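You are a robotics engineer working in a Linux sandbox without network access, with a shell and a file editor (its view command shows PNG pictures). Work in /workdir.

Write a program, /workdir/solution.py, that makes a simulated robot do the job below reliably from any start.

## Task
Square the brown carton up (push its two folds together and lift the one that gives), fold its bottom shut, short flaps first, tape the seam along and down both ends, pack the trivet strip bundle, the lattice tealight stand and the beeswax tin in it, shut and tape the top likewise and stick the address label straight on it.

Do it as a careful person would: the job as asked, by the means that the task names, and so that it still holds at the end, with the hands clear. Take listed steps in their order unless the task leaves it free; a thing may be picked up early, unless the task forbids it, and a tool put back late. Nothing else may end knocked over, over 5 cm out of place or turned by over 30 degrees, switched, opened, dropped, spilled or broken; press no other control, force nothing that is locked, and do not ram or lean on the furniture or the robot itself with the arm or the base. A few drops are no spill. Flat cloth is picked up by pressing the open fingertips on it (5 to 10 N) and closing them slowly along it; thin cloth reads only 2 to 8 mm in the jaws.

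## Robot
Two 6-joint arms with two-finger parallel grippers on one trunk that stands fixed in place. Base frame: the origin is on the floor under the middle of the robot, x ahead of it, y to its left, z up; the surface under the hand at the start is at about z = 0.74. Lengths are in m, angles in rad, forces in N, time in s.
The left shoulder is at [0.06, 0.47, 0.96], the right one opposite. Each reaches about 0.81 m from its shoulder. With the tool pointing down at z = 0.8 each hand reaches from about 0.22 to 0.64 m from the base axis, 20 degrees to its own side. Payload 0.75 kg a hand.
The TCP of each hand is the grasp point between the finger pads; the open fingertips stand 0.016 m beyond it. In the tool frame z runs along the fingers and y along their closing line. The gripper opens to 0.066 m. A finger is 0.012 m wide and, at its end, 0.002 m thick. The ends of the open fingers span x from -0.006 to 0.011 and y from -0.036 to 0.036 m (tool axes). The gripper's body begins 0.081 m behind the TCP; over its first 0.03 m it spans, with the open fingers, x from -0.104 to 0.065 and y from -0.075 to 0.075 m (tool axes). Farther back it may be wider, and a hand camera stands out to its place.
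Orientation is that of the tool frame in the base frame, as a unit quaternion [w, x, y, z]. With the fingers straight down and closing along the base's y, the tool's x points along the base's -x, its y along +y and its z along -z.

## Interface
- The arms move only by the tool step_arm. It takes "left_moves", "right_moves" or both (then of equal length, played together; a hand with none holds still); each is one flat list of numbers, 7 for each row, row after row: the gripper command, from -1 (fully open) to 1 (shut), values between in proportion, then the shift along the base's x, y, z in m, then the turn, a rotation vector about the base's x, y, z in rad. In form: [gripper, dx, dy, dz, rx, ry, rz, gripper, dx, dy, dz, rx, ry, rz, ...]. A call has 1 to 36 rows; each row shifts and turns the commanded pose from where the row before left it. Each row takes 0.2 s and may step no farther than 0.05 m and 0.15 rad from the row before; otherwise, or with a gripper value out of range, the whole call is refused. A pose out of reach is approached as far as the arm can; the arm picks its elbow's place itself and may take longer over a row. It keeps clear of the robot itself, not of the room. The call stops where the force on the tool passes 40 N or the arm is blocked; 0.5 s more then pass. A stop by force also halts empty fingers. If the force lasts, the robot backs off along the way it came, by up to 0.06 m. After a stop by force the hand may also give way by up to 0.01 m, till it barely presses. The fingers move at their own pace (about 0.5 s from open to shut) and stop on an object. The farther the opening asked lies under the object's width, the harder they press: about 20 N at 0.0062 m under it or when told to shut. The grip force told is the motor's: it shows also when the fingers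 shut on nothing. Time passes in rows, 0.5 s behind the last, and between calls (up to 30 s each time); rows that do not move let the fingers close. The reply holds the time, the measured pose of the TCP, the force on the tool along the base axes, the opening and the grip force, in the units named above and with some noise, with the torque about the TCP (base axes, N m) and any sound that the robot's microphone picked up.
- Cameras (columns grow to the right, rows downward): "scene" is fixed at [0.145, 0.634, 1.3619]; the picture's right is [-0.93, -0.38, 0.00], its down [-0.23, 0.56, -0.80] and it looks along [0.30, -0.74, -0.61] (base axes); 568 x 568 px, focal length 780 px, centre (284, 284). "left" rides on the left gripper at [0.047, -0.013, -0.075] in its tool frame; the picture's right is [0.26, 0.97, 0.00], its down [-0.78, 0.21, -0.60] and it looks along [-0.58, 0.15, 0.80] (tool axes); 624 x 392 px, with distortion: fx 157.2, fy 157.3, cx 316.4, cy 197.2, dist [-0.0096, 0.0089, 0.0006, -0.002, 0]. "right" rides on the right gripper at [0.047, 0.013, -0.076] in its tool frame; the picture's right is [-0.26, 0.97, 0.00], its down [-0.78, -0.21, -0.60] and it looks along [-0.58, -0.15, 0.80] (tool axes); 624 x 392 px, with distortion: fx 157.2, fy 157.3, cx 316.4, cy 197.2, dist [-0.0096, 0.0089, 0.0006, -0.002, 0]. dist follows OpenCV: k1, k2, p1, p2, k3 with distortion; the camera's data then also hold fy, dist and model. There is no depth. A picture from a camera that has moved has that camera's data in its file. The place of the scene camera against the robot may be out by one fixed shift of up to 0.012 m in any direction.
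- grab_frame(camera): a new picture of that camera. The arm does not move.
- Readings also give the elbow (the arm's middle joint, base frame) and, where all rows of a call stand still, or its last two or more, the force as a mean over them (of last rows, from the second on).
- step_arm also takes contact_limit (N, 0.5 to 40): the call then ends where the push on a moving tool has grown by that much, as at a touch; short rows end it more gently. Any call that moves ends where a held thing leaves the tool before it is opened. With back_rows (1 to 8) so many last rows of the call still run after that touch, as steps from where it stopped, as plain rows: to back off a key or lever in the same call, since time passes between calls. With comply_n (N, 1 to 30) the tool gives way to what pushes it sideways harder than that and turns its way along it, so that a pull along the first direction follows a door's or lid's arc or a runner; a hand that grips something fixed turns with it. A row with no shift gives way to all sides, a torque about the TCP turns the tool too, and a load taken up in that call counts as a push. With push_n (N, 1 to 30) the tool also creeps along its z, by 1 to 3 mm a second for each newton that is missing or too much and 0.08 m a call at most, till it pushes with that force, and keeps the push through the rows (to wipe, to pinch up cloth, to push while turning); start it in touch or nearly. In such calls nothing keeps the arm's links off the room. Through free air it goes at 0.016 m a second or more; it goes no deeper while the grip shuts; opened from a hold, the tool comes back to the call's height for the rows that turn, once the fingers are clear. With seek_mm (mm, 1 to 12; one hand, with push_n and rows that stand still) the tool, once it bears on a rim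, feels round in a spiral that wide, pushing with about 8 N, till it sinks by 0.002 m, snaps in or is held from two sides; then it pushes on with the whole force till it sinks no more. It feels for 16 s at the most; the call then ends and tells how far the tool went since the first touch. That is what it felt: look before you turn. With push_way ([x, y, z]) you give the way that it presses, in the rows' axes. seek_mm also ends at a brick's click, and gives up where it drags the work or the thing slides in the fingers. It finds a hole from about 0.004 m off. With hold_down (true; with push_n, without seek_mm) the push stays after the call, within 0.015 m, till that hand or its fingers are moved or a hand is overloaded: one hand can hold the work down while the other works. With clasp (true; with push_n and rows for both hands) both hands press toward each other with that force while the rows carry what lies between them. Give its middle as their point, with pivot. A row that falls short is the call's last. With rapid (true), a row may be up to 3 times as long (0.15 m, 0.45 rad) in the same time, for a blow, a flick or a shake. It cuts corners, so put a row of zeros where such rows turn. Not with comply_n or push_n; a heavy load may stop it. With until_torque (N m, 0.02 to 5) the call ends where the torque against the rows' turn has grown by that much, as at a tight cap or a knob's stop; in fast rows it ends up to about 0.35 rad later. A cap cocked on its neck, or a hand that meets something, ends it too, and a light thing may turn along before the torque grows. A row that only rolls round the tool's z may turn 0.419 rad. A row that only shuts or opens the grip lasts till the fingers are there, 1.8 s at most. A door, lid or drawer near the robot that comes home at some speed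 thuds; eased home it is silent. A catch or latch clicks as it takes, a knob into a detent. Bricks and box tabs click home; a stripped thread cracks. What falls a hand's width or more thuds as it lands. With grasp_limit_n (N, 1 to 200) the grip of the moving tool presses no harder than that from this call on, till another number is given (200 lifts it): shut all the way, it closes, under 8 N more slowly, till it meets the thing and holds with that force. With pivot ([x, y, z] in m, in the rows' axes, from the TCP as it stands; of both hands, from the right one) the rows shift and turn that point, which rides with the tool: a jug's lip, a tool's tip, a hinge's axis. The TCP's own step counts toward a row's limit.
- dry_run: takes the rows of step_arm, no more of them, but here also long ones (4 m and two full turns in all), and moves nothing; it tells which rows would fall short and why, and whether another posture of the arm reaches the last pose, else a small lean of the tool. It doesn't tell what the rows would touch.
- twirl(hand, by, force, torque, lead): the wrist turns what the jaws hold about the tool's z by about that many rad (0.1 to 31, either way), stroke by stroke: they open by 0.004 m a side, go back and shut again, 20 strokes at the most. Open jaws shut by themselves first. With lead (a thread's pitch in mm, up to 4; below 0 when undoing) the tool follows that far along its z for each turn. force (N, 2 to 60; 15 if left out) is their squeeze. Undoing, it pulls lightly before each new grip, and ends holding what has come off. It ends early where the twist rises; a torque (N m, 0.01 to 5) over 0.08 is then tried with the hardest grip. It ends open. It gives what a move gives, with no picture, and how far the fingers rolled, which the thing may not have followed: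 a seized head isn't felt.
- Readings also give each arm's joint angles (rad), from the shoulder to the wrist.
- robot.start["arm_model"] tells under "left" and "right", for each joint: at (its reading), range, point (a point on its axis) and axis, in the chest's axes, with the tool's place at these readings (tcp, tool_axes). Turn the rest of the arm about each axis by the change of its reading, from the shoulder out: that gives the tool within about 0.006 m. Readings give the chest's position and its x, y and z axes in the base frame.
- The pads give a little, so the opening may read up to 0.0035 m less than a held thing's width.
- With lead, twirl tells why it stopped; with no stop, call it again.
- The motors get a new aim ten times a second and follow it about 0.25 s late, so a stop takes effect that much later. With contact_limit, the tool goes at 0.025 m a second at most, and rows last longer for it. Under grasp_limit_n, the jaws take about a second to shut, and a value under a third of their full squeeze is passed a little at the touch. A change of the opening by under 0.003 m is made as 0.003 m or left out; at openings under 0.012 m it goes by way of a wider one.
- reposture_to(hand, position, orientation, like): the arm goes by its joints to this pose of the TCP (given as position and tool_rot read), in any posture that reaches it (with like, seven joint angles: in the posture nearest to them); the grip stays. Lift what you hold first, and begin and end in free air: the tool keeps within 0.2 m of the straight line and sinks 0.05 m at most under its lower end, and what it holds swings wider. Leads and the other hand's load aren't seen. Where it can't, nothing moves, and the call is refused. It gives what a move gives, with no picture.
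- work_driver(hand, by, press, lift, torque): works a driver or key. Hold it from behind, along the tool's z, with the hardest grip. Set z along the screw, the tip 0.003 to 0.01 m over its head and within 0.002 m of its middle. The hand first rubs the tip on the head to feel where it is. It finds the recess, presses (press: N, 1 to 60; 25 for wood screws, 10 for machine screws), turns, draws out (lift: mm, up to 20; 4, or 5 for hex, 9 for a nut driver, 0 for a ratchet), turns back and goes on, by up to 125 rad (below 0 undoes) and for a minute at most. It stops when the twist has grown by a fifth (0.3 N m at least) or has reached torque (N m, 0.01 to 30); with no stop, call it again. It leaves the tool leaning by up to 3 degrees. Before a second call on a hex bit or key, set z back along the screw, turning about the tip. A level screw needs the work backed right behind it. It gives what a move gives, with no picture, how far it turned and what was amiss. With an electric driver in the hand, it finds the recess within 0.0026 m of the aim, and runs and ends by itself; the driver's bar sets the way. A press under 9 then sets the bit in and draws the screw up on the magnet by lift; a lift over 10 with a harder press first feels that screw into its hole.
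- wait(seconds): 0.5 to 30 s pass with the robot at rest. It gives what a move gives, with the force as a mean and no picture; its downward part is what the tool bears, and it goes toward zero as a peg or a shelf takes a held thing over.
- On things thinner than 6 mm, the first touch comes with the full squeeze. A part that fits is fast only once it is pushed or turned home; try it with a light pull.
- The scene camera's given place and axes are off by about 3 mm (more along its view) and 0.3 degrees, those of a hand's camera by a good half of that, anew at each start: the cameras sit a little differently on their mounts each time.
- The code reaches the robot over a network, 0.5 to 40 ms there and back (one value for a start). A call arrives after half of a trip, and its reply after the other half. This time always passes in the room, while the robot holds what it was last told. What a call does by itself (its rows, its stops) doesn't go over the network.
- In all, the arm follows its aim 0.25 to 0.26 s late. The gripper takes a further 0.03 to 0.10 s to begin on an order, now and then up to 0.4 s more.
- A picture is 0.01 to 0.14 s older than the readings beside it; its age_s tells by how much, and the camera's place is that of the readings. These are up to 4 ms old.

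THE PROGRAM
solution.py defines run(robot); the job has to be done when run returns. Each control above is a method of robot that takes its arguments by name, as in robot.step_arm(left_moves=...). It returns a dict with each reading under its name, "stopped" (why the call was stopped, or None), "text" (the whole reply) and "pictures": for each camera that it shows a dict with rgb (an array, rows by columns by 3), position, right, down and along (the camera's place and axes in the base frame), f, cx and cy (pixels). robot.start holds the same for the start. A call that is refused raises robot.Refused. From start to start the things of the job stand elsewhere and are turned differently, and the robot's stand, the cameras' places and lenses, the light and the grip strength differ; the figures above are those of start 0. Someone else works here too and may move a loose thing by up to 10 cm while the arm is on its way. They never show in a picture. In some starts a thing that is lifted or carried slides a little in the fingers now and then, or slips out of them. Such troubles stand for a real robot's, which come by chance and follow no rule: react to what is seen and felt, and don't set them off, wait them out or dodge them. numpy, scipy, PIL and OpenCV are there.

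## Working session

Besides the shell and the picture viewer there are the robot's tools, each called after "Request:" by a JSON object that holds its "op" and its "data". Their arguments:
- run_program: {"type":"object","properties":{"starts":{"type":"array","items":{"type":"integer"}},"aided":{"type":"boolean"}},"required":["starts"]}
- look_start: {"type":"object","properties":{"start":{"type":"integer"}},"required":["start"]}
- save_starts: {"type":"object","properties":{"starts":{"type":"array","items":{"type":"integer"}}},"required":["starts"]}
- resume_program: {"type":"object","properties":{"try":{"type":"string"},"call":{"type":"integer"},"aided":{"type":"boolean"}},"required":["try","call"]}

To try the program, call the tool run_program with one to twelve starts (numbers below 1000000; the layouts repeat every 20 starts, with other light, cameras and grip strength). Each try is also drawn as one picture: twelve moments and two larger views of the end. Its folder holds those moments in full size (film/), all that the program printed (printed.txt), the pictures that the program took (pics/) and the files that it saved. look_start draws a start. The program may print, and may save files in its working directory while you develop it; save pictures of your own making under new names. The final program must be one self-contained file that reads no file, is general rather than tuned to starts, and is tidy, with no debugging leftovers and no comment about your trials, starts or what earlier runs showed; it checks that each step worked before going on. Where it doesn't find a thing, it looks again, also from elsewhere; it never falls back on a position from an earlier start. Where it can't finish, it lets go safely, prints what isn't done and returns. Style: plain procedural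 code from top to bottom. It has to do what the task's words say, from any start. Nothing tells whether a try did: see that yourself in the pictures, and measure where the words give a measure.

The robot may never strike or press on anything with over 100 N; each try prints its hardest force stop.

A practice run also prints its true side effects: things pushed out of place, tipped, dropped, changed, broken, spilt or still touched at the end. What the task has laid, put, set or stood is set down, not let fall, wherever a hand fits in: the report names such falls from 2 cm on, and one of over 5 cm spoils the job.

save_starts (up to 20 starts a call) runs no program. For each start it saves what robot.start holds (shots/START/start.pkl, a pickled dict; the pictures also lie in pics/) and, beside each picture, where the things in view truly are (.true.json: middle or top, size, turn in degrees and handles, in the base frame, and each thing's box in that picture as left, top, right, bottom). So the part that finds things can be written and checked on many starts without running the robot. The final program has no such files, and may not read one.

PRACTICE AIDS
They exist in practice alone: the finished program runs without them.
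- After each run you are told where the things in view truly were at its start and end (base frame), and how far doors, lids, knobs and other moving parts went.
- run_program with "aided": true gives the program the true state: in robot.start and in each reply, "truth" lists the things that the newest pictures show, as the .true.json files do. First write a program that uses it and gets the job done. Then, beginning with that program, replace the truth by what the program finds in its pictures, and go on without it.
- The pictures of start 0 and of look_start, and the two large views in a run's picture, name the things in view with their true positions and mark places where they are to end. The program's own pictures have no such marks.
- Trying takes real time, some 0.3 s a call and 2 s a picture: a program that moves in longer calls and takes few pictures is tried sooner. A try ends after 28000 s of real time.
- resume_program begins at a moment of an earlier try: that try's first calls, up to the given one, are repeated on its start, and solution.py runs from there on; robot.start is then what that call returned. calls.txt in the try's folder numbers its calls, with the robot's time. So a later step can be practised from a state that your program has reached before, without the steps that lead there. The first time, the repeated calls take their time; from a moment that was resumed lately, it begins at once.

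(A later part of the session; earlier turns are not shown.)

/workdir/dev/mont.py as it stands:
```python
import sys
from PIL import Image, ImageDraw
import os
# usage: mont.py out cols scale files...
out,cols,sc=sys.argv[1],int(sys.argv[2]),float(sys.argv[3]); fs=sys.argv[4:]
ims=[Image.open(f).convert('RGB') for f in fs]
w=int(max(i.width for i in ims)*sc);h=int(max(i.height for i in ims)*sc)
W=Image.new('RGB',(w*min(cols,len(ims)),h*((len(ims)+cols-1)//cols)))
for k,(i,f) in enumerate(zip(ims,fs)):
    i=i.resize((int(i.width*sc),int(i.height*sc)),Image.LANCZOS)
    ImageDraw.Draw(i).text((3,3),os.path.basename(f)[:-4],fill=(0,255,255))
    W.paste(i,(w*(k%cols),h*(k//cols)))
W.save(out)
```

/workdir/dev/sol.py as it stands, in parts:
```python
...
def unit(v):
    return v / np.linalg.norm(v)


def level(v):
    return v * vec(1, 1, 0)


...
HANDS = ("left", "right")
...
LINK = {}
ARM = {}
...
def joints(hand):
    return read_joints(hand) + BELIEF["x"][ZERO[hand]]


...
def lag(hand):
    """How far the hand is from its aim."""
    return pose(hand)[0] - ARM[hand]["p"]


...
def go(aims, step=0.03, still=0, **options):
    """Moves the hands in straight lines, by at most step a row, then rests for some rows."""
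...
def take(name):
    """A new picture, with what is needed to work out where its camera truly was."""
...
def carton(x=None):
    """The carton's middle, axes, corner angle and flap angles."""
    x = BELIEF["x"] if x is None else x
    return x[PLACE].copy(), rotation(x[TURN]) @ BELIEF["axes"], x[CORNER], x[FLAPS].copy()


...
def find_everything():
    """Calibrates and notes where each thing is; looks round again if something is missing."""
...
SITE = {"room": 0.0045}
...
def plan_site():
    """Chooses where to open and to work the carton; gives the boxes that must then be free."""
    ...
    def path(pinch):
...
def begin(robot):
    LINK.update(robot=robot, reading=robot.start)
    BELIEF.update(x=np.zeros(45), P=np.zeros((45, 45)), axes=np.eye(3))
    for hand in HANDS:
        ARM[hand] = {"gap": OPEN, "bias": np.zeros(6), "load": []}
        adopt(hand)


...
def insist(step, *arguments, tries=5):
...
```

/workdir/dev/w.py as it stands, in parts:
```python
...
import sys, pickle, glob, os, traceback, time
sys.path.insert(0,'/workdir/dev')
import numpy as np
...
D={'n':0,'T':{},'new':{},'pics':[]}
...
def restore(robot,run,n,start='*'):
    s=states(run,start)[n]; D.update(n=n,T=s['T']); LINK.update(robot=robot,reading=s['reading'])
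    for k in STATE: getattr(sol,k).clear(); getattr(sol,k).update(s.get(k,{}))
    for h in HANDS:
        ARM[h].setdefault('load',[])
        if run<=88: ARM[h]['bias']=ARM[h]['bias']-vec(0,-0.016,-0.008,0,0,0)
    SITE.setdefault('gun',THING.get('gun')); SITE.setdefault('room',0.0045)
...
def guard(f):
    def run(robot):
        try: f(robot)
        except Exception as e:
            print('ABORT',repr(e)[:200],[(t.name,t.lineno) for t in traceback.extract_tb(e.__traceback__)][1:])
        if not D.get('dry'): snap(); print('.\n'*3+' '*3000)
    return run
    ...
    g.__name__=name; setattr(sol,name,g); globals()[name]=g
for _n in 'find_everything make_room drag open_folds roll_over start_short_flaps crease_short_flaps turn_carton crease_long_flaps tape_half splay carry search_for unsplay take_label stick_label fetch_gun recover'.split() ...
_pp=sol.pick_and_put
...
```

Request:
{"op": "run_program", "data": {"starts": [84,85,86,87,88,89]}}

```text
start 84: the program ran to its end; ended at 463 s after 270 calls; force stops 5, the hardest at 40 N; side effects: none; picture: runs/132_start84/film.png
truly, at the start (base frame, m): brown carton middle [0.401, -0.321, 0.742], turned -113.0 degrees; trivet strip bundle middle [0.422, -0.046, 0.749], turned -63.0 degrees; brown carton inside top [0.36, -0.303, 0.813], turned -113.0 degrees; lattice tealight stand middle [0.557, -0.211, 0.76], turned -149.0 degrees; beeswax tin middle [0.335, 0.112, 0.75], turned 38.0 degrees; address label middle [0.606, 0.041, 0.815], turned -67.0 degrees; brown carton back wall middle [0.347, -0.449, 0.751], turned to 178.0 degrees (shut 90.0, open 0.0); brown carton back top flap middle [0.426, -0.483, 0.751], turned to 0.0 degrees (shut 90.0, open 0.0); brown carton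 left wall middle [0.415, -0.288, 0.748], turned to 2.0 degrees (shut 90.0, open 0.0); brown carton front top flap middle [0.481, -0.354, 0.742], turned to 0.0 degrees (shut 90.0, open 0.0); brown carton right wall middle [0.333, -0.482, 0.744], turned to 2.0 degrees (shut 90.0, open 0.0); brown carton left top flap middle [0.491, -0.32, 0.748], turned to 0.0 degrees (shut 90.0, open 0.0); brown carton back bottom flap middle [0.267, -0.416, 0.751], turned to 0.0 degrees (shut 90.0, open 0.0); brown carton right top flap middle [0.409, -0.514, 0.744], turned to -0.0 degrees (shut 90.0, open 0.0); brown carton front bottom flap middle [0.322, -0.287, 0.742], turned to 0.0 degrees (shut 90.0, open 0.0); brown carton left bottom flap middle [0.339, -0.256, 0.748], turned to 0.0 degrees (shut 90.0, open 0.0)
truly, at the end (base frame, m): brown carton middle [0.32, -0.126, 0.742], turned -92.0 degrees; trivet strip bundle middle [0.444, 0.006, 0.749], turned -46.0 degrees; brown carton inside top [0.275, -0.124, 0.813], turned -92.0 degrees; lattice tealight stand middle [0.49, 0.074, 0.76], turned -136.0 degrees; beeswax tin middle [0.335, 0.112, 0.75], turned 38.0 degrees; address label middle [0.606, 0.041, 0.815], turned -67.0 degrees; brown carton right top flap middle [0.396, -0.303, 0.744], turned to 0.1 degrees (shut 90.0, open 0.0); brown carton back top flap middle [0.402, -0.268, 0.75], turned to 0.1 degrees (shut 90.0, open 0.0); brown carton right wall middle [0.314, -0.301, 0.744], turned to 2.0 degrees (shut 90.0, open 0.0); brown carton back wall middle [0.315, -0.265, 0.751], turned to 178.0 degrees (shut 90.0, open 0.0); brown carton right bottom flap middle [0.232, -0.298, 0.744], turned to 0.1 degrees (shut 90.0, open 0.0); brown carton back bottom flap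 middle [0.229, -0.262, 0.75], turned to 0.3 degrees (shut 90.0, open 0.0); brown carton left wall middle [0.321, -0.091, 0.748], turned to 2.0 degrees (shut 90.0, open 0.0); brown carton left top flap middle [0.404, -0.093, 0.748], turned to 0.0 degrees (shut 90.0, open 0.0); brown carton left bottom flap middle [0.239, -0.088, 0.748], turned to -0.6 degrees (shut 90.0, open 0.0); brown carton front top flap middle [0.406, -0.129, 0.742], turned to 0.2 degrees (shut 90.0, open 0.0)
truly, parts that move: brown carton back wall turns from 90 (shut) to 0 (open) degrees: 178 at the start, 169.3 to 178 on the way, 178 at the end; brown carton back top flap turns from 90 (shut) to 0 (open) degrees: 0 at the start, 0 to 0.3 on the way, 0.1 at the end; brown carton left wall turns from 90 (shut) to 0 (open) degrees: 2 at the start, 2 to 10.7 on the way, 2 at the end; brown carton front top flap turns from 90 (shut) to 0 (open) degrees: 0 at the start, 0 to 0.4 on the way, 0.2 at the end; brown carton right wall turns from 90 (shut) to 0 (open) degrees: 2 at the start, 2 to 10.7 on the way, 2 at the end; brown carton left top flap turns from 90 (shut) to 0 (open) degrees: 0 at the start, -0.2 to 0.4 on the way, 0 at the end; brown carton back bottom flap turns from 90 (shut) to 0 (open) degrees: 0 at the start, 0 to 2.4 on the way, 0.3 at the end; brown carton right top flap turns from 90 (shut) to 0 (open) degrees: -0 at the start, -0 to 0.2 on the way, 0.1 at the end
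Trying again, as a move was cut short (stopped in row 6 (left hand): the force on the tool passed its limit at 40 N (the readings are from after the stop); the commanded pose is now the measured one).
Trying again, as a move was cut short (stopped in row 3 (left hand): the force on the tool passed its limit at 40 N (the readings are from after the stop); the commanded pose is now the measured one).
Trying again, as a move was cut short (stopped in row 4 (left hand): the force on the tool passed its limit at 40 N (the readings are from after the stop); the commanded pose is now the measured one).
Trying again, as a move was cut short (stopped in row 3 (left hand): the force on the tool passed its limit at 40 N (the readings are from after the stop); the commanded pose is now the measured one).
Stopped, as a move was cut short (stopped in row 1 (left hand): the force on the tool passed its limit at 40 N (the readings are from after the stop); the commanded pose is now the measured one). Not done: square the carton up, fold the bottom shut, tape the bottom, turn the carton over, pack the goods, fold the top shut, tape the top, stick the label on.

start 85: the program ran to its end; ended at 1901 s after 902 calls; force stops 1, the hardest at 40 N; side effects: none; picture: runs/132_start85/film.png
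truly, at the start (base frame, m): brown carton middle [0.272, -0.1, 0.742], turned -79.0 degrees; trivet strip bundle middle [0.411, 0.157, 0.749], turned 84.0 degrees; brown carton inside top [0.228, -0.108, 0.813], turned -79.0 degrees; lattice tealight stand middle [0.438, 0.007, 0.76], turned 8.0 degrees; beeswax tin middle [0.339, 0.095, 0.75], turned -4.0 degrees; address label middle [0.526, 0.139, 0.815], turned -73.0 degrees; brown carton back wall middle [0.297, -0.237, 0.751], turned to 178.0 degrees (shut 90.0, open 0.0); brown carton back top flap middle [0.382, -0.221, 0.751], turned to 0.0 degrees (shut 90.0, open 0.0); brown carton left wall middle [0.265, -0.065, 0.748], turned to 2.0 degrees (shut 90.0, open 0.0); brown carton front top flap middle [0.357, -0.084, 0.742], turned to 0.0 degrees (shut 90.0, open 0.0); brown carton left top flap middle [0.346, -0.05, 0.748], turned to 0.0 degrees (shut 90.0, open 0.0); brown carton right wall middle [0.304, -0.272, 0.744], turned to 2.0 degrees (shut 90.0, open 0.0); label feeder middle [0.551, 0.147, 0.777], turned -73.0 degrees; brown carton right top flap middle [0.385, -0.257, 0.744], turned to -0.0 degrees (shut 90.0, open 0.0); brown carton back bottom flap middle [0.212, -0.253, 0.751], turned to 0.0 degrees (shut 90.0, open 0.0); brown carton front bottom flap middle [0.187, -0.115, 0.742], turned to 0.0 degrees (shut 90.0, open 0.0)
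truly, at the end (base frame, m): brown carton middle [0.383, -0.178, 0.792], turned -90.0 degrees; address label middle [0.436, 0.192, 0.775], turned -7.0 degrees; red tape gun middle [0.423, -0.544, 0.769], turned 26.0 degrees; brown carton right top flap middle [0.311, -0.25, 0.839], turned to 90.0 degrees (shut 90.0, open 0.0); brown carton right wall middle [0.311, -0.286, 0.792], turned to 89.1 degrees (shut 90.0, open 0.0); label feeder middle [0.515, 0.151, 0.777], turned -77.0 degrees; brown carton back top flap middle [0.275, -0.18, 0.843], turned to 90.3 degrees (shut 90.0, open 0.0); brown carton front top flap middle [0.348, -0.178, 0.843], turned to 90.3 degrees (shut 90.0, open 0.0); brown carton left wall middle [0.311, -0.072, 0.792], turned to 89.1 degrees (shut 90.0, open 0.0); brown carton left top flap middle [0.312, -0.108, 0.839], turned to 90.0 degrees (shut 90.0, open 0.0); brown carton back wall middle [0.24, -0.18, 0.792], turned to 90.9 degrees (shut 90.0, open 0.0)
truly, parts that move: brown carton back wall turns from 90 (shut) to 0 (open) degrees: 178 at the start, 45 to 178 on the way, 90.9 at the end; brown carton back top flap turns from 90 (shut) to 0 (open) degrees: 0 at the start, -90.6 to 90.4 on the way, 90.3 at the end; brown carton left wall turns from 90 (shut) to 0 (open) degrees: 2 at the start, 2 to 135 on the way, 89.1 at the end; brown carton front top flap turns from 90 (shut) to 0 (open) degrees: 0 at the start, -100.6 to 90.4 on the way, 90.3 at the end; brown carton left top flap turns from 90 (shut) to 0 (open) degrees: 0 at the start, 0 to 139.8 on the way, 90 at the end; brown carton right wall turns from 90 (shut) to 0 (open) degrees: 2 at the start, 2 to 135 on the way, 89.1 at the end; brown carton right top flap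 turns from 90 (shut) to 0 (open) degrees: -0 at the start, -0 to 135.9 on the way, 90 at the end; brown carton back bottom flap turns from 90 (shut) to 0 (open) degrees: 0 at the start, -1.2 to 90.3 on the way, 90 at the end
Trying again, as a move was cut short (stopped in row 5 (left hand): the force on the tool passed its limit at 40 N (the readings are from after the stop); the commanded pose is now the measured one).
Trying again, as the label is lost.
Stopped, as the label is lost. Not done: stick the label on.

start 86: the program ran to its end; ended at 1599 s after 806 calls; force stops 0; side effects: none; picture: runs/132_start86/film.png
truly, at the start (base frame, m): brown carton middle [0.382, -0.193, 0.742], turned -68.0 degrees; trivet strip bundle middle [0.341, 0.129, 0.749], turned 110.0 degrees; brown carton inside top [0.34, -0.209, 0.813], turned -68.0 degrees; lattice tealight stand middle [0.515, -0.025, 0.76], turned 95.0 degrees; beeswax tin middle [0.338, 0.01, 0.75], turned 103.0 degrees; address label middle [0.494, 0.19, 0.815], turned -90.0 degrees; brown carton back wall middle [0.433, -0.323, 0.751], turned to 178.0 degrees (shut 90.0, open 0.0); brown carton right wall middle [0.446, -0.356, 0.744], turned to 2.0 degrees (shut 90.0, open 0.0); brown carton back top flap middle [0.513, -0.291, 0.751], turned to 0.0 degrees (shut 90.0, open 0.0); brown carton right top flap middle [0.523, -0.325, 0.744], turned to -0.0 degrees (shut 90.0, open 0.0); red tape gun middle [0.476, -0.491, 0.769], turned 13.0 degrees; brown carton back bottom flap middle [0.353, -0.354, 0.751], turned to 0.0 degrees (shut 90.0, open 0.0); brown carton right bottom flap middle [0.369, -0.386, 0.744], turned to -0.0 degrees (shut 90.0, open 0.0); brown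 carton front top flap middle [0.462, -0.161, 0.742], turned to 0.0 degrees (shut 90.0, open 0.0); brown carton left wall middle [0.369, -0.16, 0.748], turned to 2.0 degrees (shut 90.0, open 0.0); brown carton front bottom flap middle [0.301, -0.224, 0.742], turned to 0.0 degrees (shut 90.0, open 0.0)
truly, at the end (base frame, m): brown carton middle [0.384, -0.172, 0.792], turned -90.0 degrees; address label middle [0.344, -0.173, 0.845], turned 178.0 degrees; red tape gun middle [0.48, -0.491, 0.769], turned 14.0 degrees; brown carton right top flap middle [0.312, -0.244, 0.839], turned to 90.0 degrees (shut 90.0, open 0.0); brown carton right wall middle [0.313, -0.28, 0.792], turned to 89.3 degrees (shut 90.0, open 0.0); brown carton front top flap middle [0.349, -0.172, 0.843], turned to 90.3 degrees (shut 90.0, open 0.0); brown carton back top flap middle [0.276, -0.174, 0.843], turned to 90.3 degrees (shut 90.0, open 0.0); brown carton back wall middle [0.241, -0.174, 0.792], turned to 90.7 degrees (shut 90.0, open 0.0); brown carton left top flap middle [0.313, -0.102, 0.839], turned to 90.0 degrees (shut 90.0, open 0.0)
truly, parts that move: brown carton back wall turns from 90 (shut) to 0 (open) degrees: 178 at the start, 45 to 178 on the way, 90.7 at the end; brown carton right wall turns from 90 (shut) to 0 (open) degrees: 2 at the start, 2 to 135 on the way, 89.3 at the end; brown carton back top flap turns from 90 (shut) to 0 (open) degrees: 0 at the start, -90.2 to 90.4 on the way, 90.3 at the end; brown carton right top flap turns from 90 (shut) to 0 (open) degrees: -0 at the start, -0 to 135.9 on the way, 90 at the end; brown carton back bottom flap turns from 90 (shut) to 0 (open) degrees: 0 at the start, -0.9 to 90.5 on the way, 90 at the end; brown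 carton right bottom flap turns from 90 (shut) to 0 (open) degrees: -0 at the start, -0 to 140 on the way, 89.7 at the end; brown carton front top flap turns from 90 (shut) to 0 (open) degrees: 0 at the start, -100.6 to 90.4 on the way, 90.3 at the end; brown carton left wall turns from 90 (shut) to 0 (open) degrees: 2 at the start, 2 to 135 on the way, 89.3 at the end

start 87: the program ran to its end; ended at 1569 s after 791 calls; force stops 0; side effects: none; picture: runs/132_start87/film.png
truly, at the start (base frame, m): brown carton middle [0.418, -0.23, 0.742], turned -76.0 degrees; trivet strip bundle middle [0.403, -0.016, 0.749], turned -155.0 degrees; brown carton inside top [0.374, -0.241, 0.813], turned -76.0 degrees; lattice tealight stand middle [0.612, -0.034, 0.76], turned -63.0 degrees; beeswax tin middle [0.298, 0.088, 0.75], turned -9.0 degrees; address label middle [0.449, 0.116, 0.815], turned -91.0 degrees; brown carton back wall middle [0.451, -0.366, 0.751], turned to 178.0 degrees (shut 90.0, open 0.0); brown carton back bottom flap middle [0.367, -0.387, 0.751], turned to 0.0 degrees (shut 90.0, open 0.0); brown carton right wall middle [0.459, -0.401, 0.744], turned to 2.0 degrees (shut 90.0, open 0.0); brown carton right bottom flap middle [0.379, -0.42, 0.744], turned to -0.0 degrees (shut 90.0, open 0.0); brown carton back top flap middle [0.535, -0.346, 0.751], turned to 0.0 degrees (shut 90.0, open 0.0); brown carton right top flap middle [0.539, -0.381, 0.744], turned to -0.0 degrees (shut 90.0, open 0.0); brown carton front bottom flap middle [0.334, -0.251, 0.742], turned to 0.0 degrees (shut 90.0, open 0.0); brown carton left wall middle [0.409, -0.196, 0.748], turned to 2.0 degrees (shut 90.0, open 0.0); brown carton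 left bottom flap middle [0.329, -0.216, 0.748], turned to 0.0 degrees (shut 90.0, open 0.0); brown carton front top flap middle [0.502, -0.21, 0.742], turned to 0.0 degrees (shut 90.0, open 0.0)
truly, at the end (base frame, m): brown carton middle [0.394, -0.178, 0.792], turned -90.0 degrees; address label middle [0.346, -0.178, 0.845], turned 179.0 degrees; brown carton right top flap middle [0.322, -0.25, 0.839], turned to 90.0 degrees (shut 90.0, open 0.0); brown carton right wall middle [0.322, -0.286, 0.792], turned to 89.5 degrees (shut 90.0, open 0.0); red tape gun middle [0.471, -0.634, 0.769], turned 7.0 degrees; brown carton front top flap middle [0.358, -0.178, 0.843], turned to 90.3 degrees (shut 90.0, open 0.0); brown carton back top flap middle [0.286, -0.179, 0.843], turned to 90.3 degrees (shut 90.0, open 0.0); brown carton back wall middle [0.25, -0.179, 0.792], turned to 90.5 degrees (shut 90.0, open 0.0); brown carton left top flap middle [0.323, -0.107, 0.839], turned to 90.0 degrees (shut 90.0, open 0.0)
truly, parts that move: brown carton back wall turns from 90 (shut) to 0 (open) degrees: 178 at the start, 45 to 178 on the way, 90.5 at the end; brown carton back bottom flap turns from 90 (shut) to 0 (open) degrees: 0 at the start, -0.8 to 90.4 on the way, 90 at the end; brown carton right wall turns from 90 (shut) to 0 (open) degrees: 2 at the start, 2 to 135 on the way, 89.5 at the end; brown carton right bottom flap turns from 90 (shut) to 0 (open) degrees: -0 at the start, -0.1 to 140.4 on the way, 89.7 at the end; brown carton back top flap turns from 90 (shut) to 0 (open) degrees: 0 at the start, -91.2 to 90.4 on the way, 90.3 at the end; brown carton right top flap turns from 90 (shut) to 0 (open) degrees: -0 at the start, -0 to 135.9 on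 the way, 90 at the end; brown carton front bottom flap turns from 90 (shut) to 0 (open) degrees: 0 at the start, -1.4 to 90.4 on the way, 90 at the end; brown carton left wall turns from 90 (shut) to 0 (open) degrees: 2 at the start, 2 to 135 on the way, 89.5 at the end

start 88: the program ran to its end; ended at 1471 s after 732 calls; force stops 0; side effects: none; picture: runs/132_start88/film.png
truly, at the start (base frame, m): brown carton middle [0.298, -0.205, 0.742], turned -87.0 degrees; trivet strip bundle middle [0.428, 0.003, 0.749], turned 106.0 degrees; brown carton inside top [0.253, -0.207, 0.813], turned -87.0 degrees; lattice tealight stand middle [0.495, -0.18, 0.76], turned 123.0 degrees; beeswax tin middle [0.302, 0.051, 0.75], turned -141.0 degrees; address label middle [0.527, 0.112, 0.815], turned -86.0 degrees; brown carton front top flap middle [0.384, -0.2, 0.742], turned to 0.0 degrees (shut 90.0, open 0.0); brown carton left top flap middle [0.378, -0.165, 0.748], turned to 0.0 degrees (shut 90.0, open 0.0); brown carton left wall middle [0.296, -0.17, 0.748], turned to 2.0 degrees (shut 90.0, open 0.0); brown carton back top flap middle [0.392, -0.34, 0.751], turned to 0.0 degrees (shut 90.0, open 0.0); brown carton back wall middle [0.306, -0.345, 0.751], turned to 178.0 degrees (shut 90.0, open 0.0); brown carton left bottom flap middle [0.214, -0.175, 0.748], turned to 0.0 degrees (shut 90.0, open 0.0); brown carton front bottom flap middle [0.212, -0.21, 0.742], turned to 0.0 degrees (shut 90.0, open 0.0); brown carton back bottom flap middle [0.22, -0.35, 0.751], turned to 0.0 degrees (shut 90.0, open 0.0); leaflet middle [0.699, -0.241, 0.873], turned -92.0 degrees; label feeder middle [0.553, 0.114, 0.777], turned -86.0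 degrees
truly, at the end (base frame, m): brown carton middle [0.398, -0.169, 0.792], turned -88.0 degrees; address label middle [0.351, -0.171, 0.845], turned -178.0 degrees; brown carton right top flap middle [0.329, -0.243, 0.839], turned to 90.0 degrees (shut 90.0, open 0.0); brown carton right wall middle [0.33, -0.279, 0.792], turned to 89.3 degrees (shut 90.0, open 0.0); red tape gun middle [0.494, -0.644, 0.769], turned 4.0 degrees; brown carton front top flap middle [0.363, -0.17, 0.843], turned to 90.3 degrees (shut 90.0, open 0.0); brown carton back top flap middle [0.291, -0.174, 0.843], turned to 90.3 degrees (shut 90.0, open 0.0); brown carton back wall middle [0.255, -0.175, 0.792], turned to 90.7 degrees (shut 90.0, open 0.0); leaflet middle [0.699, -0.241, 0.873], turned -92.0 degrees; brown carton left top flap middle [0.325, -0.101, 0.839], turned to 90.0 degrees (shut 90.0, open 0.0)
truly, parts that move: brown carton front top flap turns from 90 (shut) to 0 (open) degrees: 0 at the start, -105.5 to 90.4 on the way, 90.3 at the end; brown carton left top flap turns from 90 (shut) to 0 (open) degrees: 0 at the start, 0 to 139.8 on the way, 90 at the end; brown carton left wall turns from 90 (shut) to 0 (open) degrees: 2 at the start, 2 to 135 on the way, 89.3 at the end; brown carton back top flap turns from 90 (shut) to 0 (open) degrees: 0 at the start, -90.3 to 90.4 on the way, 90.3 at the end; brown carton back wall turns from 90 (shut) to 0 (open) degrees: 178 at the start, 45 to 178 on the way, 90.7 at the end; brown carton left bottom flap turns from 90 (shut) to 0 (open) degrees: 0 at the start, 0 to 139.6 on the way, 89.7 at the end; brown carton front bottom flap turns from 90 (shut) to 0 (open) degrees: 0 at the start, -0.9 to 90.4 on the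 way, 90 at the end; brown carton back bottom flap turns from 90 (shut) to 0 (open) degrees: 0 at the start, -1.5 to 90.4 on the way, 90 at the end

start 89: the program ran to its end; ended at 1578 s after 780 calls; force stops 0; side effects: none; picture: runs/132_start89/film.png
truly, at the start (base frame, m): brown carton middle [0.385, -0.15, 0.742], turned -90.0 degrees; trivet strip bundle middle [0.339, 0.181, 0.749], turned 65.0 degrees; brown carton inside top [0.34, -0.15, 0.813], turned -90.0 degrees; beeswax tin middle [0.32, 0.062, 0.75], turned -178.0 degrees; address label middle [0.49, 0.15, 0.815], turned -90.0 degrees; brown carton left wall middle [0.385, -0.115, 0.748], turned to 2.0 degrees (shut 90.0, open 0.0); brown carton left bottom flap middle [0.303, -0.115, 0.748], turned to 0.0 degrees (shut 90.0, open 0.0); brown carton front bottom flap middle [0.299, -0.15, 0.742], turned to 0.0 degrees (shut 90.0, open 0.0); brown carton left top flap middle [0.467, -0.115, 0.748], turned to 0.0 degrees (shut 90.0, open 0.0); brown carton front top flap middle [0.471, -0.15, 0.742], turned to 0.0 degrees (shut 90.0, open 0.0); brown carton back wall middle [0.385, -0.29, 0.751], turned to 178.0 degrees (shut 90.0, open 0.0); brown carton back bottom flap middle [0.299, -0.29, 0.751], turned to 0.0 degrees (shut 90.0, open 0.0); brown carton back top flap middle [0.471, -0.29, 0.751], turned to 0.0 degrees (shut 90.0, open 0.0); label feeder middle [0.516, 0.15, 0.777], turned -90.0 degrees; leaflet middle [0.704, -0.22, 0.873], turned -90.0 degrees; red tape gun middle [0.419, -0.556, 0.769], turned 10.0 degrees
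truly, at the end (base frame, m): brown carton middle [0.396, -0.171, 0.792], turned -87.0 degrees; address label middle [0.351, -0.174, 0.845], turned -177.0 degrees; red tape gun middle [0.422, -0.555, 0.769], turned 12.0 degrees; brown carton right top flap middle [0.329, -0.247, 0.839], turned to 90.0 degrees (shut 90.0, open 0.0); brown carton right wall middle [0.331, -0.282, 0.792], turned to 89.7 degrees (shut 90.0, open 0.0); brown carton front top flap middle [0.361, -0.173, 0.843], turned to 90.3 degrees (shut 90.0, open 0.0); brown carton back top flap middle [0.289, -0.178, 0.843], turned to 90.3 degrees (shut 90.0, open 0.0); brown carton back wall middle [0.253, -0.18, 0.792], turned to 90.3 degrees (shut 90.0, open 0.0); brown carton left top flap middle [0.321, -0.105, 0.839], turned to 90.0 degrees (shut 90.0, open 0.0)
truly, parts that move: brown carton left wall turns from 90 (shut) to 0 (open) degrees: 2 at the start, 2 to 135 on the way, 89.7 at the end; brown carton left bottom flap turns from 90 (shut) to 0 (open) degrees: 0 at the start, 0 to 139.8 on the way, 89.7 at the end; brown carton front bottom flap turns from 90 (shut) to 0 (open) degrees: 0 at the start, -0.6 to 90.4 on the way, 90 at the end; brown carton left top flap turns from 90 (shut) to 0 (open) degrees: 0 at the start, 0 to 140.1 on the way, 90 at the end; brown carton front top flap turns from 90 (shut) to 0 (open) degrees: 0 at the start, -100.8 to 90.4 on the way, 90.3 at the end; brown carton back wall turns from 90 (shut) to 0 (open) degrees: 178 at the start, 45 to 178 on the way, 90.3 at the end; brown carton back bottom flap turns from 90 (shut) to 0 (open) degrees: 0 at the start, 0 to 90.4 on the way, 90 at the end; brown carton back top flap turns from 90 (shut) to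 0 (open) degrees: 0 at the start, -91.3 to 90.4 on the way, 90.3 at the end
```

```bash
cd /workdir; cat dev/src/j_label.py; cd runs/132_start85/pics; ls | grep png | tail -36 | tr '\n' ' '; cd ..; awk '$2>1530' calls.txt | awk '{printf "%s:%s:%s ", $1,$2,substr($4,1,4)}' | cut -c1-1500
```

```text
# ---------------------------------------------------------------- the label
# A place of the label is its middle and the direction away from the end that is pinched.
# A pinch is the pitch and the twist of the left hand against it, and the side of the camera.

LABEL = vec(0.057, 0.038, 0.0002)
PINCHES = list(itertools.product((20, 24), (0, -12, -24, -36), (1, -1)))
FEEDER, PINCHED, HANGING = 0.075, 0.016, 0.098


def pinch_aim(middle, way, pinch, back=0.0, gap=None):
    pitch, twist, side = pinch
    R = about(np.cross(Z, way), pitch) @ about(Z, twist) @ frame(way, side * np.cross(Z, way))
    return middle - (LABEL[0] - PINCHED) * way - R @ vec(0.0025, 0, TIP + back), R, gap


def label_goal():
    return on_seam(0, 0) + 0.027 * away(carton()[1]), seamwise()


def dab_aim(ahead, up, gap, force=0.0):
    """The right fingertips on the label, so far to the right of its middle."""
    middle, way = label_goal()
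    return *touching(middle + ahead * way + up * Z, -Z, way, 12), gap, -force * Z


def take_label():
    """Pinches the end that stands out of the feeder and brings the label over the carton.

    Gives the pinch, and how the label lies in it.
    """
    def path(pinch):
        (place, yaw), (goal, along) = THING["label"], label_goal()
        middle, way = place + (TABLE + FEEDER) * Z, compass(yaw)
        free = middle - 0.02 * way + 0.11 * Z
        steps = [(middle - 0.03 * way + 0.09 * Z, way), (middle - 0.03 * way, way), (middle, way),
                 (middle - 0.015 * way + 0.015 * Z, way), (middle - 0.025 * way + 0.05 * Z, way)]
        steps += [(free + t * level(goal - free), compass(yaw + t * (heading(along) - yaw)))
                  for t in np.linspace(0, 1, 20)]
        return [pinch_aim(*step, pinch) for step in steps + [(goal, along)]]

    def merit(pinch):
        room = hand_room(*path(pinch)[1][:2], obstacles("label"))
        return min(best_posture("left", path(pinch))[0], 0.15, 10 * room) + 0.002 * pinch[1]

    go_home(*HANDS)
    for _ in range(3):
        pinch = max(PINCHES, key=merit)
        reach({"left": [(*path(pinch)[0][:2], OPEN), *path(pinch)]})
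        if refind("label", [take("left")]):
            break
        search_for("label")
    else:
        raise RuntimeError("the label does not lie still")
    aims = path(pinch)
    reach({"right": [dab_aim(0.09, 0.11, OPEN), dab_aim(0.05, 0, OPEN), dab_aim(-0.05, 0, OPEN)]})
    go({"left": (*aims[1][:2], 0.024)})
    settle("left")
    go({"left": aims[2]}, step=0.01)
    go({"left": (None, None, 0)}, still=3, free=False)
    for aim in aims[3:6]:
        go({"left": aim}, step=0.008, free=False)
    play({"left": aims[6:-1]})
    picture = look("right", slide=0.002)[0]
    askew = fit_label(picture, fingertips("left") + 0.0025 * pose("left")[1][:, 0], pinch[0] + 14)
    if askew is None:
        raise RuntimeError("the label is not in the hand")
    return pinch, askew


def fit_label(picture, end, droop):
    """How far the label is shifted ahead and to the left and is turned, if the picture shows it."""
    def model(y):
        R = about(Z, heading(seamwise())) @ about(Y, droop + y[3]) @ about(Z, y[2])
        middle = end + R @ vec(LABEL[0] - PINCHED + y[0], y[1], 0)
        return seen_from(as_boxes([(middle, R, LABEL)]), *camera_pose(picture))

    edges = edge_points(LABEL[None], 0.004)
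    edges = [column[edges[1][:, 2] > 0] for column in edges]
    fit = max((fit_edges(picture, picture["white"], edges, model, np.diag(vec(0.004, 0.005, 6, 0.1 + droop / 10) ** 2))
               for _ in range(5)), key=lambda f: f["score"])
    print('   label fit',fit["y"],round(fit["share"],2))
    return fit["y"][:3] if fit["share"] > 0.5 else None


def stick_label(pinch, askew):
    """Lays the label beside the seam from its far end on, and presses it down all over."""
    def lowered(height, gap=None, back=0.0):
        middle, way = label_goal()
        end = middle + (LABEL[0] - np.sqrt(HANGING ** 2 - height ** 2)) * way + height * Z
        way = about(Z, -askew[2]) @ way
        middle = end + (LABEL[0] - PINCHED - askew[0]) * way - askew[1] * np.cross(Z, way)
        return pinch_aim(middle, way, pinch, back, gap)

    go({"left": lowered(0.064)}, step=0.01)
    settle("left")
    play({"left": [lowered(height) for height in np.linspace(0.06, 0.006, 14)]}, free=False)
    go({"right": dab_aim(0.04, 0.025, 0.04)})
    settle("right", within=0.002)
    go({"right": dab_aim(0.04, 0, 0.04, 5)}, step=0.008, still=2)
    go({"left": lowered(0.01, 0.012)}, still=2, free=False)
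    go({"left": lowered(0.01, 0.012, 0.03)}, step=0.005, free=False)
    go({"left": lowered(0.03, OPEN, 0.1)})
    dab = (0.01, 0), (0.01, 0), (0.002, 0), (0, 5), (0, 5), (0.002, 0), (0.01, 0)
    for gap in (0.054, 0.02):
        play({"right": [dab_aim(ahead, up, gap, force) for ahead in np.linspace(0.047, -0.047, 6)
                        for up, force in dab]}, free=False)
    go({"right": dab_aim(0.06, 0.09, OPEN)})
    picture = look("right", slide=0.002)[0]
    lie = fit_label(picture, label_goal()[0] - (LABEL[0] - PINCHED) * seamwise(), 0)
    if lie is None or abs(lie[2]) > 5:
        raise RuntimeError("the label does not lie straight")


823_left.png 824_right.png 829_left.png 834_left.png 837_left.png 840_left.png 843_left.png 847_left.png 850_left.png 854_right.png 859_left.png 863_right.png 867_right.png 870_right.png 873_right.png 876_right.png 880_right.png 883_right.png 895_left.png 896_right.png 901_left.png 906_left.png 909_left.png 912_left.png 915_left.png 919_left.png 922_left.png 926_right.png 931_left.png 935_right.png 939_right.png 942_right.png 945_right.png 948_right.png 952_right.png 955_right.png 756:1530.3:step 757:1531.1:repo 758:1532.6:step 759:1533.3:step 760:1535.2:step 761:1536.0:repo 762:1540.5:step 763:1541.7:repo 764:1546.8:step 765:1546.8:grab 766:1546.9:grab 767:1549.8:step 768:1554.4:step 769:1555.5:repo 770:1562.7:step 771:1562.7:grab 772:1563.9:step 773:1568.4:step 774:1569.5:repo 775:1575.4:step 776:1575.4:grab 777:1577.9:step 778:1583.1:step 779:1583.1:grab 780:1584.5:step 781:1590.0:step 782:1590.0:grab 783:1593.1:step 784:1600.6:step 785:1600.7:grab 786:1602.6:step 787:1609.4:step 788:1609.4:grab 789:1611.4:step 790:1616.9:step 791:1616.9:grab 792:1619.1:step 793:1621.7:step 794:1627.2:step 795:1627.2:grab 796:1630.3:step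 797:1631.4:step 798:1639.2:step 799:1643.1:step 800:1643.1:grab 801:1645.9:step 802:1648.2:step 803:1655.1:step 804:1655.1:grab 805:1657.7:step 806:1666.0:step 807:1667.1:step 808:1667.2:grab 809:1669.7:step 810:1677.1:step 811:1677.1:grab 812:1679.7:step 813:1685.2:step 814:1685.2:grab 815:1687.6:step 816:1693.1:step 817:1693.2:grab 818:1694.3:step 819:1699.9:step 820:1699.9:grab 821:1701.7:step 822:1707.4:step 823:1707.4:grab 824:1709.6:step 825:1712.0:step 826:1712.8:step 827:1714.9:step 828:1715.6:repo 829:1717.1:step 830:1717.9:step 831:1718.8:step 832:1719.5:repo 833:1727.3:step 834:1728.6:step 835:1728.6:grab 836:1728.7:grab 837:1731.5:step 838:1735.9:step 839:1737.1:repo 840:1744.2:step 841:1744.2:grab 842:1745.5:step 843:1749.8:step 844:1751.0:repo 845:1756.7:step 846:1756.7:grab 847:1759.3:step 848:1764.6:step 849:1764.6:g
```

```bash
cd /workdir; cat > solution.py <<'E'
import sys; sys.path.insert(0,'/workdir/dev')
from w import *
_s=sol.send
def s(c,**kw):
    try: return _s(c,**kw)
    finally:
        st=traceback.extract_stack(); n=[t.name for t in st]
        if 'open_folds' in n and 'drag' not in n and 'reach' not in n and ARM['left']['p'][2]<0.77:
            print('   P',D['n'],st[n.index('open_folds')].lineno,[((lag(h)*1000).round().astype(int).tolist(),np.round(LINK['reading'][h+'_force']).astype(int).tolist()) for h in HANDS])
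sol.send=s
def main(robot):
    begin(robot); find_everything(); insist(make_room,plan_site(),tries=3); print(SITE); insist(open_folds,tries=2)
run=guard(main)
E
```

```text
(no output)
```

Request:
{"op": "run_program", "data": {"starts": [84], "aided": true}}

```text
start 84: the program ran to its end; ended at 283 s after 149 calls; force stops 2, the hardest at 40 N; side effects: order carton is still touched; picture: runs/133_start84/film.png
truly, at the start (base frame, m): brown carton middle [0.401, -0.321, 0.742], turned -113.0 degrees; trivet strip bundle middle [0.422, -0.046, 0.749], turned -63.0 degrees; brown carton inside top [0.36, -0.303, 0.813], turned -113.0 degrees; lattice tealight stand middle [0.557, -0.211, 0.76], turned -149.0 degrees; beeswax tin middle [0.335, 0.112, 0.75], turned 38.0 degrees; address label middle [0.606, 0.041, 0.815], turned -67.0 degrees; brown carton back wall middle [0.347, -0.449, 0.751], turned to 178.0 degrees (shut 90.0, open 0.0); brown carton back top flap middle [0.426, -0.483, 0.751], turned to 0.0 degrees (shut 90.0, open 0.0); brown carton left wall middle [0.415, -0.288, 0.748], turned to 2.0 degrees (shut 90.0, open 0.0); brown carton front top flap middle [0.481, -0.354, 0.742], turned to 0.0 degrees (shut 90.0, open 0.0); brown carton right wall middle [0.333, -0.482, 0.744], turned to 2.0 degrees (shut 90.0, open 0.0); brown carton left top flap middle [0.491, -0.32, 0.748], turned to 0.0 degrees (shut 90.0, open 0.0); brown carton back bottom flap middle [0.267, -0.416, 0.751], turned to 0.0 degrees (shut 90.0, open 0.0); brown carton right top flap middle [0.409, -0.514, 0.744], turned to -0.0 degrees (shut 90.0, open 0.0); brown carton front bottom flap middle [0.322, -0.287, 0.742], turned to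 0.0 degrees (shut 90.0, open 0.0); brown carton left bottom flap middle [0.339, -0.256, 0.748], turned to 0.0 degrees (shut 90.0, open 0.0)
truly, at the end (base frame, m): brown carton middle [0.327, -0.115, 0.742], turned -95.0 degrees; trivet strip bundle middle [0.48, 0.009, 0.749], turned -45.0 degrees; brown carton inside top [0.282, -0.111, 0.814], turned -95.0 degrees; lattice tealight stand middle [0.509, 0.096, 0.76], turned -48.0 degrees; beeswax tin middle [0.335, 0.112, 0.75], turned 38.0 degrees; address label middle [0.606, 0.041, 0.815], turned -67.0 degrees; brown carton left wall middle [0.329, -0.08, 0.752], turned to 4.7 degrees (shut 90.0, open 0.0); brown carton right wall middle [0.313, -0.29, 0.749], turned to 4.7 degrees (shut 90.0, open 0.0); brown carton left bottom flap middle [0.247, -0.073, 0.752], turned to 0.3 degrees (shut 90.0, open 0.0); brown carton left top flap middle [0.412, -0.087, 0.752], turned to 0.1 degrees (shut 90.0, open 0.0); brown carton back wall middle [0.316, -0.254, 0.758], turned to 175.3 degrees (shut 90.0, open 0.0); brown carton right bottom flap middle [0.231, -0.283, 0.749], turned to -0.1 degrees (shut 90.0, open 0.0); brown carton front bottom flap middle [0.241, -0.108, 0.742], turned to 0.1 degrees (shut 90.0, open 0.0); brown carton back bottom flap middle [0.23, -0.247, 0.758], turned to 0.3 degrees (shut 90.0, open 0.0); brown carton front top flap middle [0.413, -0.122, 0.742], turned to 0.1 degrees (shut 90.0, open 0.0); brown carton back top flap middle [0.402, -0.261, 0.758], turned to -0.0 degrees (shut 90.0, open 0.0)
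truly, parts that move: brown carton back wall turns from 90 (shut) to 0 (open) degrees: 178 at the start, 175.3 to 178 on the way, 175.3 at the end; brown carton back top flap turns from 90 (shut) to 0 (open) degrees: 0 at the start, 0 to 0.1 on the way, -0 at the end; brown carton left wall turns from 90 (shut) to 0 (open) degrees: 2 at the start, 2 to 4.7 on the way, 4.7 at the end; brown carton front top flap turns from 90 (shut) to 0 (open) degrees: 0 at the start, 0 to 0.1 on the way, 0.1 at the end; brown carton right wall turns from 90 (shut) to 0 (open) degrees: 2 at the start, 2 to 4.7 on the way, 4.7 at the end; brown carton left top flap turns from 90 (shut) to 0 (open) degrees: 0 at the start, 0 to 0.1 on the way, 0.1 at the end; brown carton back bottom flap turns from 90 (shut) to 0 (open) degrees: 0 at the start, 0 to 0.3 on the way, 0.3 at the end; brown carton right top flap turns from 90 (shut) to 0 (open) degrees: -0 at the start, -0.1 to 0.4 on the way, 0.4 at the end
```

```bash
cd /workdir; grep -v "^\.$" runs/133_start84/printed.txt | sed 's/np.float64//g' | cut -c1-170 | tail -52
```

```text
align [-1. -3.  0.] 0.7 worst 0.0034
MARK find_everything call 28 t 56.1
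   put left trivet from [ 0.424 -0.046  0.764] to [0.482 0.012 0.764] ok
MARK carry:trivet -> True call 47 t 104.4
   put right stand from [ 0.557 -0.205  0.777] to [0.499 0.093 0.777] ok
MARK carry:stand -> True call 65 t 139.6
MARK make_room call 65 t 139.6
{'room': 0.0045, 'gun': (array([ 0.354, -0.721,  0.   ]), np.int64(16)), 'spot': array([ 0.32, -0.17,  0.  ]), 'flat': (array([ 0.32, -0.19,  0.  ]), 0)}
drag n=68 (0.374 -0.384 0.745) yaw -112 c 2 f 0 0 -0 0 0 0 0 -0 | err -3 -1 -1 a 0.6 c 0
drag n=74 (0.338 -0.209 0.746) yaw -129 c 2 f 0 0 -0 0 -0 0 0 -0 | err -3 -1 -0 a 0.4 c 0
drag n=77 (0.342 -0.209 0.746) yaw -129 c 2 f 0 0 -0 -0 -0 0 0 -0 | err 1 -1 0 a 0.1 c 0
drag n=84 (0.328 -0.186 0.747) yaw -100 c 2 f 0 0 0 -0 0 0 0 -0 | err 1 -0 1 a 0.3 c 0
drag n=87 (0.329 -0.187 0.746) yaw -100 c 2 f 0 0 0 0 0 0 -0 -0 | err 3 -2 0 a 1.0 c 0
drag n=94 (0.326 -0.188 0.747) yaw -93 c 2 f -0 0 0 0 0 0 -0 -0 | err 3 -1 1 a 0.9 c 0
MARK drag call 94 t 196.4
open_folds n=97 (0.327 -0.188 0.745) yaw -92 c 2 f -0 0 1 0 1 0 -0 -0 | err 5 -1 -1 a 0.7 c 0
   P 104 1641 [([-5, 1, -3], [-4, 4, 5]), ([0, 0, -1], [-3, 1, 3])]
   P 105 1642 [([-3, 2, 0], [-8, 16, 18]), ([-1, 0, 1], [-6, -3, 14])]
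   P 107 1647 [([-6, 0, -2], [-5, 10, 11]), ([0, 1, 0], [-3, 0, 3])]
   P 108 1648 [([1, 3, -2], [-4, 14, 9]), ([-4, -1, -2], [0, -5, 1])]
   height [('left', (0.0), (0.7409), 9.3), ('right', (3.6), (0.7387), 0.9)]
   P 110 1647 [([-6, -1, -1], [-7, 9, 11]), ([1, 1, 0], [-3, -1, 4])]
   P 111 1648 [([1, 3, -2], [-5, 14, 10]), ([-5, -1, -2], [-1, -6, 1])]
   height [('left', (-0.0), (0.7409), 9.7), ('right', (5.3), (0.7387), 0.9)]
   P 112 1656 [([2, 3, -2], [-5, 21, 7]), ([-4, -1, -2], [1, -16, 0])]
   fold 10 [('left', (0.0), (-2.6)), ('right', (5.2), (1.4))]
   STOP 113 step_arm stopped in row 6 (left hand): the force on the tool passed its limit at 40 N (the readings are from after the stop); the commanded pose is now the me
   P 113 1656 [([0, 0, 0], [-4, 5, 2]), ([0, 0, 0], [0, 0, 2])]
Trying again, as a move was cut short (stopped in row 6 (left hand): the force on the tool passed its limit at 40 N (the readings are from after the stop); the commanded 
   RETRY at call 113 [('open_folds', 1656), ('go', 333), ('play', 323), ('follow', 297), ('send', 266)]
look_from_above n=124 (0.326 -0.173 0.748) yaw -92 c 2 f -0 0 1 0 1 0 -0 -0 | err 0 -1 1 a 0.9 c 0
MARK recover call 124 t 239.7
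drag n=127 (0.326 -0.173 0.747) yaw -92 c 2 f -0 0 0 0 1 0 -0 -0 | err 0 -2 1 a 0.7 c 0
drag n=133 (0.321 -0.188 0.747) yaw -91 c 2 f -0 0 -0 0 1 0 0 -0 | err -2 -2 1 a 0.5 c 0
MARK drag call 133 t 258.4
open_folds n=136 (0.321 -0.186 0.746) yaw -92 c 2 f 0 0 -0 -0 1 1 -0 -0 | err -1 0 -0 a 0.3 c 0
   P 140 1641 [([-1, -1, 1], [-3, 5, 4]), ([0, 1, 1], [-3, 0, 4])]
   P 141 1642 [([0, 1, 3], [-10, 17, 21]), ([0, -1, 3], [-8, -11, 23])]
   P 143 1647 [([-1, 0, -2], [-5, 8, 8]), ([1, 0, 0], [-3, 0, 3])]
   P 144 1648 [([2, 1, -2], [-4, 10, 6]), ([-2, -2, -2], [2, -5, -2])]
   height [('left', (0.1), (0.7409), 5.6), ('right', (3.3), (0.7389), -1.5)]
   P 146 1647 [([-2, 0, -2], [-4, 6, 8]), ([0, 0, 0], [-3, -2, 3])]
   P 147 1648 [([3, 3, -2], [-5, 13, 7]), ([-4, -1, -1], [-1, -4, 0])]
   height [('left', (0.3), (0.7409), 6.7), ('right', (6.2), (0.7389), 0.3)]
   P 148 1656 [([3, 2, -2], [-4, 20, 5]), ([-4, -1, -1], [1, -16, 0])]
   fold 10 [('left', (0.2), (-2.4)), ('right', (5.9), (1.5))]
   STOP 149 step_arm stopped in row 5 (left hand): the force on the tool passed its limit at 40 N (the readings are from after the stop); the commanded pose is now the me
   P 149 1656 [([0, 0, 0], [-2, 4, 0]), ([0, 0, 0], [-1, 0, -1])]
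ABORT RuntimeError('a move was cut short (stopped in row 5 (left hand): the force on the tool passed its limit at 40 N (the readings are from after the stop); the command
                                                                                                                                                                          
```

```bash
cd /workdir; cat > solution.py <<'E'
import sys; sys.path.insert(0,'/workdir/dev')
from w import *
def tell(t): print('   P',t,[((lag(h)*1000).round(1).tolist(),np.round(LINK['reading'][h+'_force']).astype(int).tolist()) for h in HANDS],LINK['reading']['left_moment'],LINK['reading']['left_finger_gap'])
def main(robot):
    restore(robot,133,112,'84'); u=unit(level(carton()[1][:,0])); print(joints('left'),joints('right')); tell(0)
    l,r=ARM['left']['p'],ARM['right']['p']
    for k in range(1,9):
        f=10+k*0.5
        go({'left':(l,None,None,f*u-1.5*Z),'right':(r+0.0015*k*Z,None,None,-f*u)}); tell(k)
    go({'left':(l,None,None,f*u-1.5*Z),'right':(r+0.012*Z,None,None,-f*u)},still=3); tell(9)
    take('left'); take('right')
run=guard(main)
E
```

```text
(no output)
```

Request:
{"op": "resume_program", "data": {"try": "133_start84", "call": 112, "aided": true}}

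```text
start 84: the program ran to its end; ended at 224 s after 3 calls; force stops 1, the hardest at 40 N; side effects: order carton is still touched; picture: runs/134_start84/film.png
truly, at the start (base frame, m): brown carton middle [0.401, -0.321, 0.742], turned -113.0 degrees; trivet strip bundle middle [0.422, -0.046, 0.749], turned -63.0 degrees; brown carton inside top [0.36, -0.303, 0.813], turned -113.0 degrees; lattice tealight stand middle [0.557, -0.211, 0.76], turned -149.0 degrees; beeswax tin middle [0.335, 0.112, 0.75], turned 38.0 degrees; address label middle [0.606, 0.041, 0.815], turned -67.0 degrees; brown carton back wall middle [0.347, -0.449, 0.751], turned to 178.0 degrees (shut 90.0, open 0.0); brown carton back top flap middle [0.426, -0.483, 0.751], turned to 0.0 degrees (shut 90.0, open 0.0); brown carton left wall middle [0.415, -0.288, 0.748], turned to 2.0 degrees (shut 90.0, open 0.0); brown carton front top flap middle [0.481, -0.354, 0.742], turned to 0.0 degrees (shut 90.0, open 0.0); brown carton right wall middle [0.333, -0.482, 0.744], turned to 2.0 degrees (shut 90.0, open 0.0); brown carton left top flap middle [0.491, -0.32, 0.748], turned to 0.0 degrees (shut 90.0, open 0.0); brown carton back bottom flap middle [0.267, -0.416, 0.751], turned to 0.0 degrees (shut 90.0, open 0.0); brown carton right top flap middle [0.409, -0.514, 0.744], turned to -0.0 degrees (shut 90.0, open 0.0); brown carton front bottom flap middle [0.322, -0.287, 0.742], turned to 0.0 degrees (shut 90.0, open 0.0); brown carton left bottom flap middle [0.339, -0.256, 0.748], turned to 0.0 degrees (shut 90.0, open 0.0)
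truly, at the end (base frame, m): brown carton middle [0.328, -0.117, 0.742], turned -92.0 degrees; trivet strip bundle middle [0.48, 0.009, 0.749], turned -45.0 degrees; brown carton inside top [0.283, -0.116, 0.814], turned -92.0 degrees; lattice tealight stand middle [0.509, 0.096, 0.76], turned -48.0 degrees; beeswax tin middle [0.335, 0.112, 0.75], turned 38.0 degrees; address label middle [0.606, 0.041, 0.815], turned -67.0 degrees; brown carton left wall middle [0.329, -0.082, 0.748], turned to 2.0 degrees (shut 90.0, open 0.0); brown carton right wall middle [0.322, -0.293, 0.744], turned to 2.0 degrees (shut 90.0, open 0.0); brown carton right bottom flap middle [0.24, -0.29, 0.744], turned to -0.0 degrees (shut 90.0, open 0.0); brown carton left top flap middle [0.411, -0.085, 0.748], turned to 0.0 degrees (shut 90.0, open 0.0); brown carton back wall middle [0.323, -0.257, 0.751], turned to 178.0 degrees (shut 90.0, open 0.0); brown carton left bottom flap middle [0.247, -0.08, 0.748], turned to 0.3 degrees (shut 90.0, open 0.0); brown carton back bottom flap middle [0.237, -0.254, 0.75], turned to 0.1 degrees (shut 90.0, open 0.0); brown carton front top flap middle [0.414, -0.12, 0.742], turned to 0.0 degrees (shut 90.0, open 0.0); brown carton front bottom flap middle [0.242, -0.115, 0.742], turned to 0.1 degrees (shut 90.0, open 0.0); brown carton back top flap middle [0.41, -0.26, 0.751], turned to 0.0 degrees (shut 90.0, open 0.0)
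truly, parts that move: brown carton back wall turns from 90 (shut) to 0 (open) degrees: 178 at the start, 178 to 178 on the way, 178 at the end; brown carton back top flap turns from 90 (shut) to 0 (open) degrees: 0 at the start, 0 to 0 on the way, 0 at the end; brown carton left wall turns from 90 (shut) to 0 (open) degrees: 2 at the start, 2 to 2 on the way, 2 at the end; brown carton front top flap turns from 90 (shut) to 0 (open) degrees: 0 at the start, 0 to 0 on the way, 0 at the end; brown carton right wall turns from 90 (shut) to 0 (open) degrees: 2 at the start, 2 to 2 on the way, 2 at the end; brown carton left top flap turns from 90 (shut) to 0 (open) degrees: 0 at the start, 0 to 0 on the way, 0 at the end; brown carton back bottom flap turns from 90 (shut) to 0 (open) degrees: 0 at the start, 0 to 0.1 on the way, 0.1 at the end; brown carton right top flap turns from 90 (shut) to 0 (open) degrees: -0 at the start, -0 to -0 on the way, -0 at the end
```

```bash
cd /workdir; grep -v "^\.$" runs/134_start84/printed.txt | sed 's/np.float64//g' | cut -c1-190 | head -16; cd runs/132_start85/pics; F=$(ls | grep png | awk -F_ '$1>=790 && $1<=843' | tail -8); echo $F; python3 /workdir/dev/mont.py /tmp/m.png 3 0.8 $F;  awk '$1>=738 && $1<=757' ../calls.txt | awk '{printf "%s:%s:%s ", $1,$2,substr($4,1,4)}'
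```

```text
[-0.8901  0.7575  1.6608 -1.1465  0.4585  0.1123] [-0.1027  0.4404  2.4652  1.222   0.7112 -1.2166]
   P 0 [([1.8, 2.5, -1.5], [-5, 21, 7]), ([-4.2, -1.2, -2.0], [1, -16, 0])] [0.13, 0.0, -0.01] 0.0
   P 1 [([2.2, 2.0, -1.5], [-4, 21, 7]), ([-4.1, -1.5, -1.7], [1, -14, -4])] [0.14, -0.05, -0.06] 0.0
   P 2 [([3.1, 1.6, -1.8], [-1, 17, 7]), ([-3.7, -1.8, -0.9], [0, -15, -5])] [0.2, 0.03, -0.2] 0.0
   STOP 115 step_arm stopped in row 1 (left hand): the force on the tool passed its limit at 40 N (the readings are from after the stop); the commanded pose is now the measured one []
ABORT RuntimeError('a move was cut short (stopped in row 1 (left hand): the force on the tool passed its limit at 40 N (the readings are from after the stop); the commanded pose is now the m
                                                                                                                                                                                              
800_left.png 823_left.png 824_right.png 829_left.png 834_left.png 837_left.png 840_left.png 843_left.png
738:1496.7:step 739:1499.6:step 740:1503.8:step 741:1505.0:repo 742:1511.9:step 743:1511.9:grab 744:1515.0:step 745:1516.3:step 746:1517.0:step 747:1517.8:step 748:1518.6:step 749:1519.9:step 750:1521.2:step 751:1522.3:step 752:1523.9:step 753:1525.4:step 754:1526.9:step 755:1528.4:step 756:1530.3:step 757:1531.1:repo 
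```

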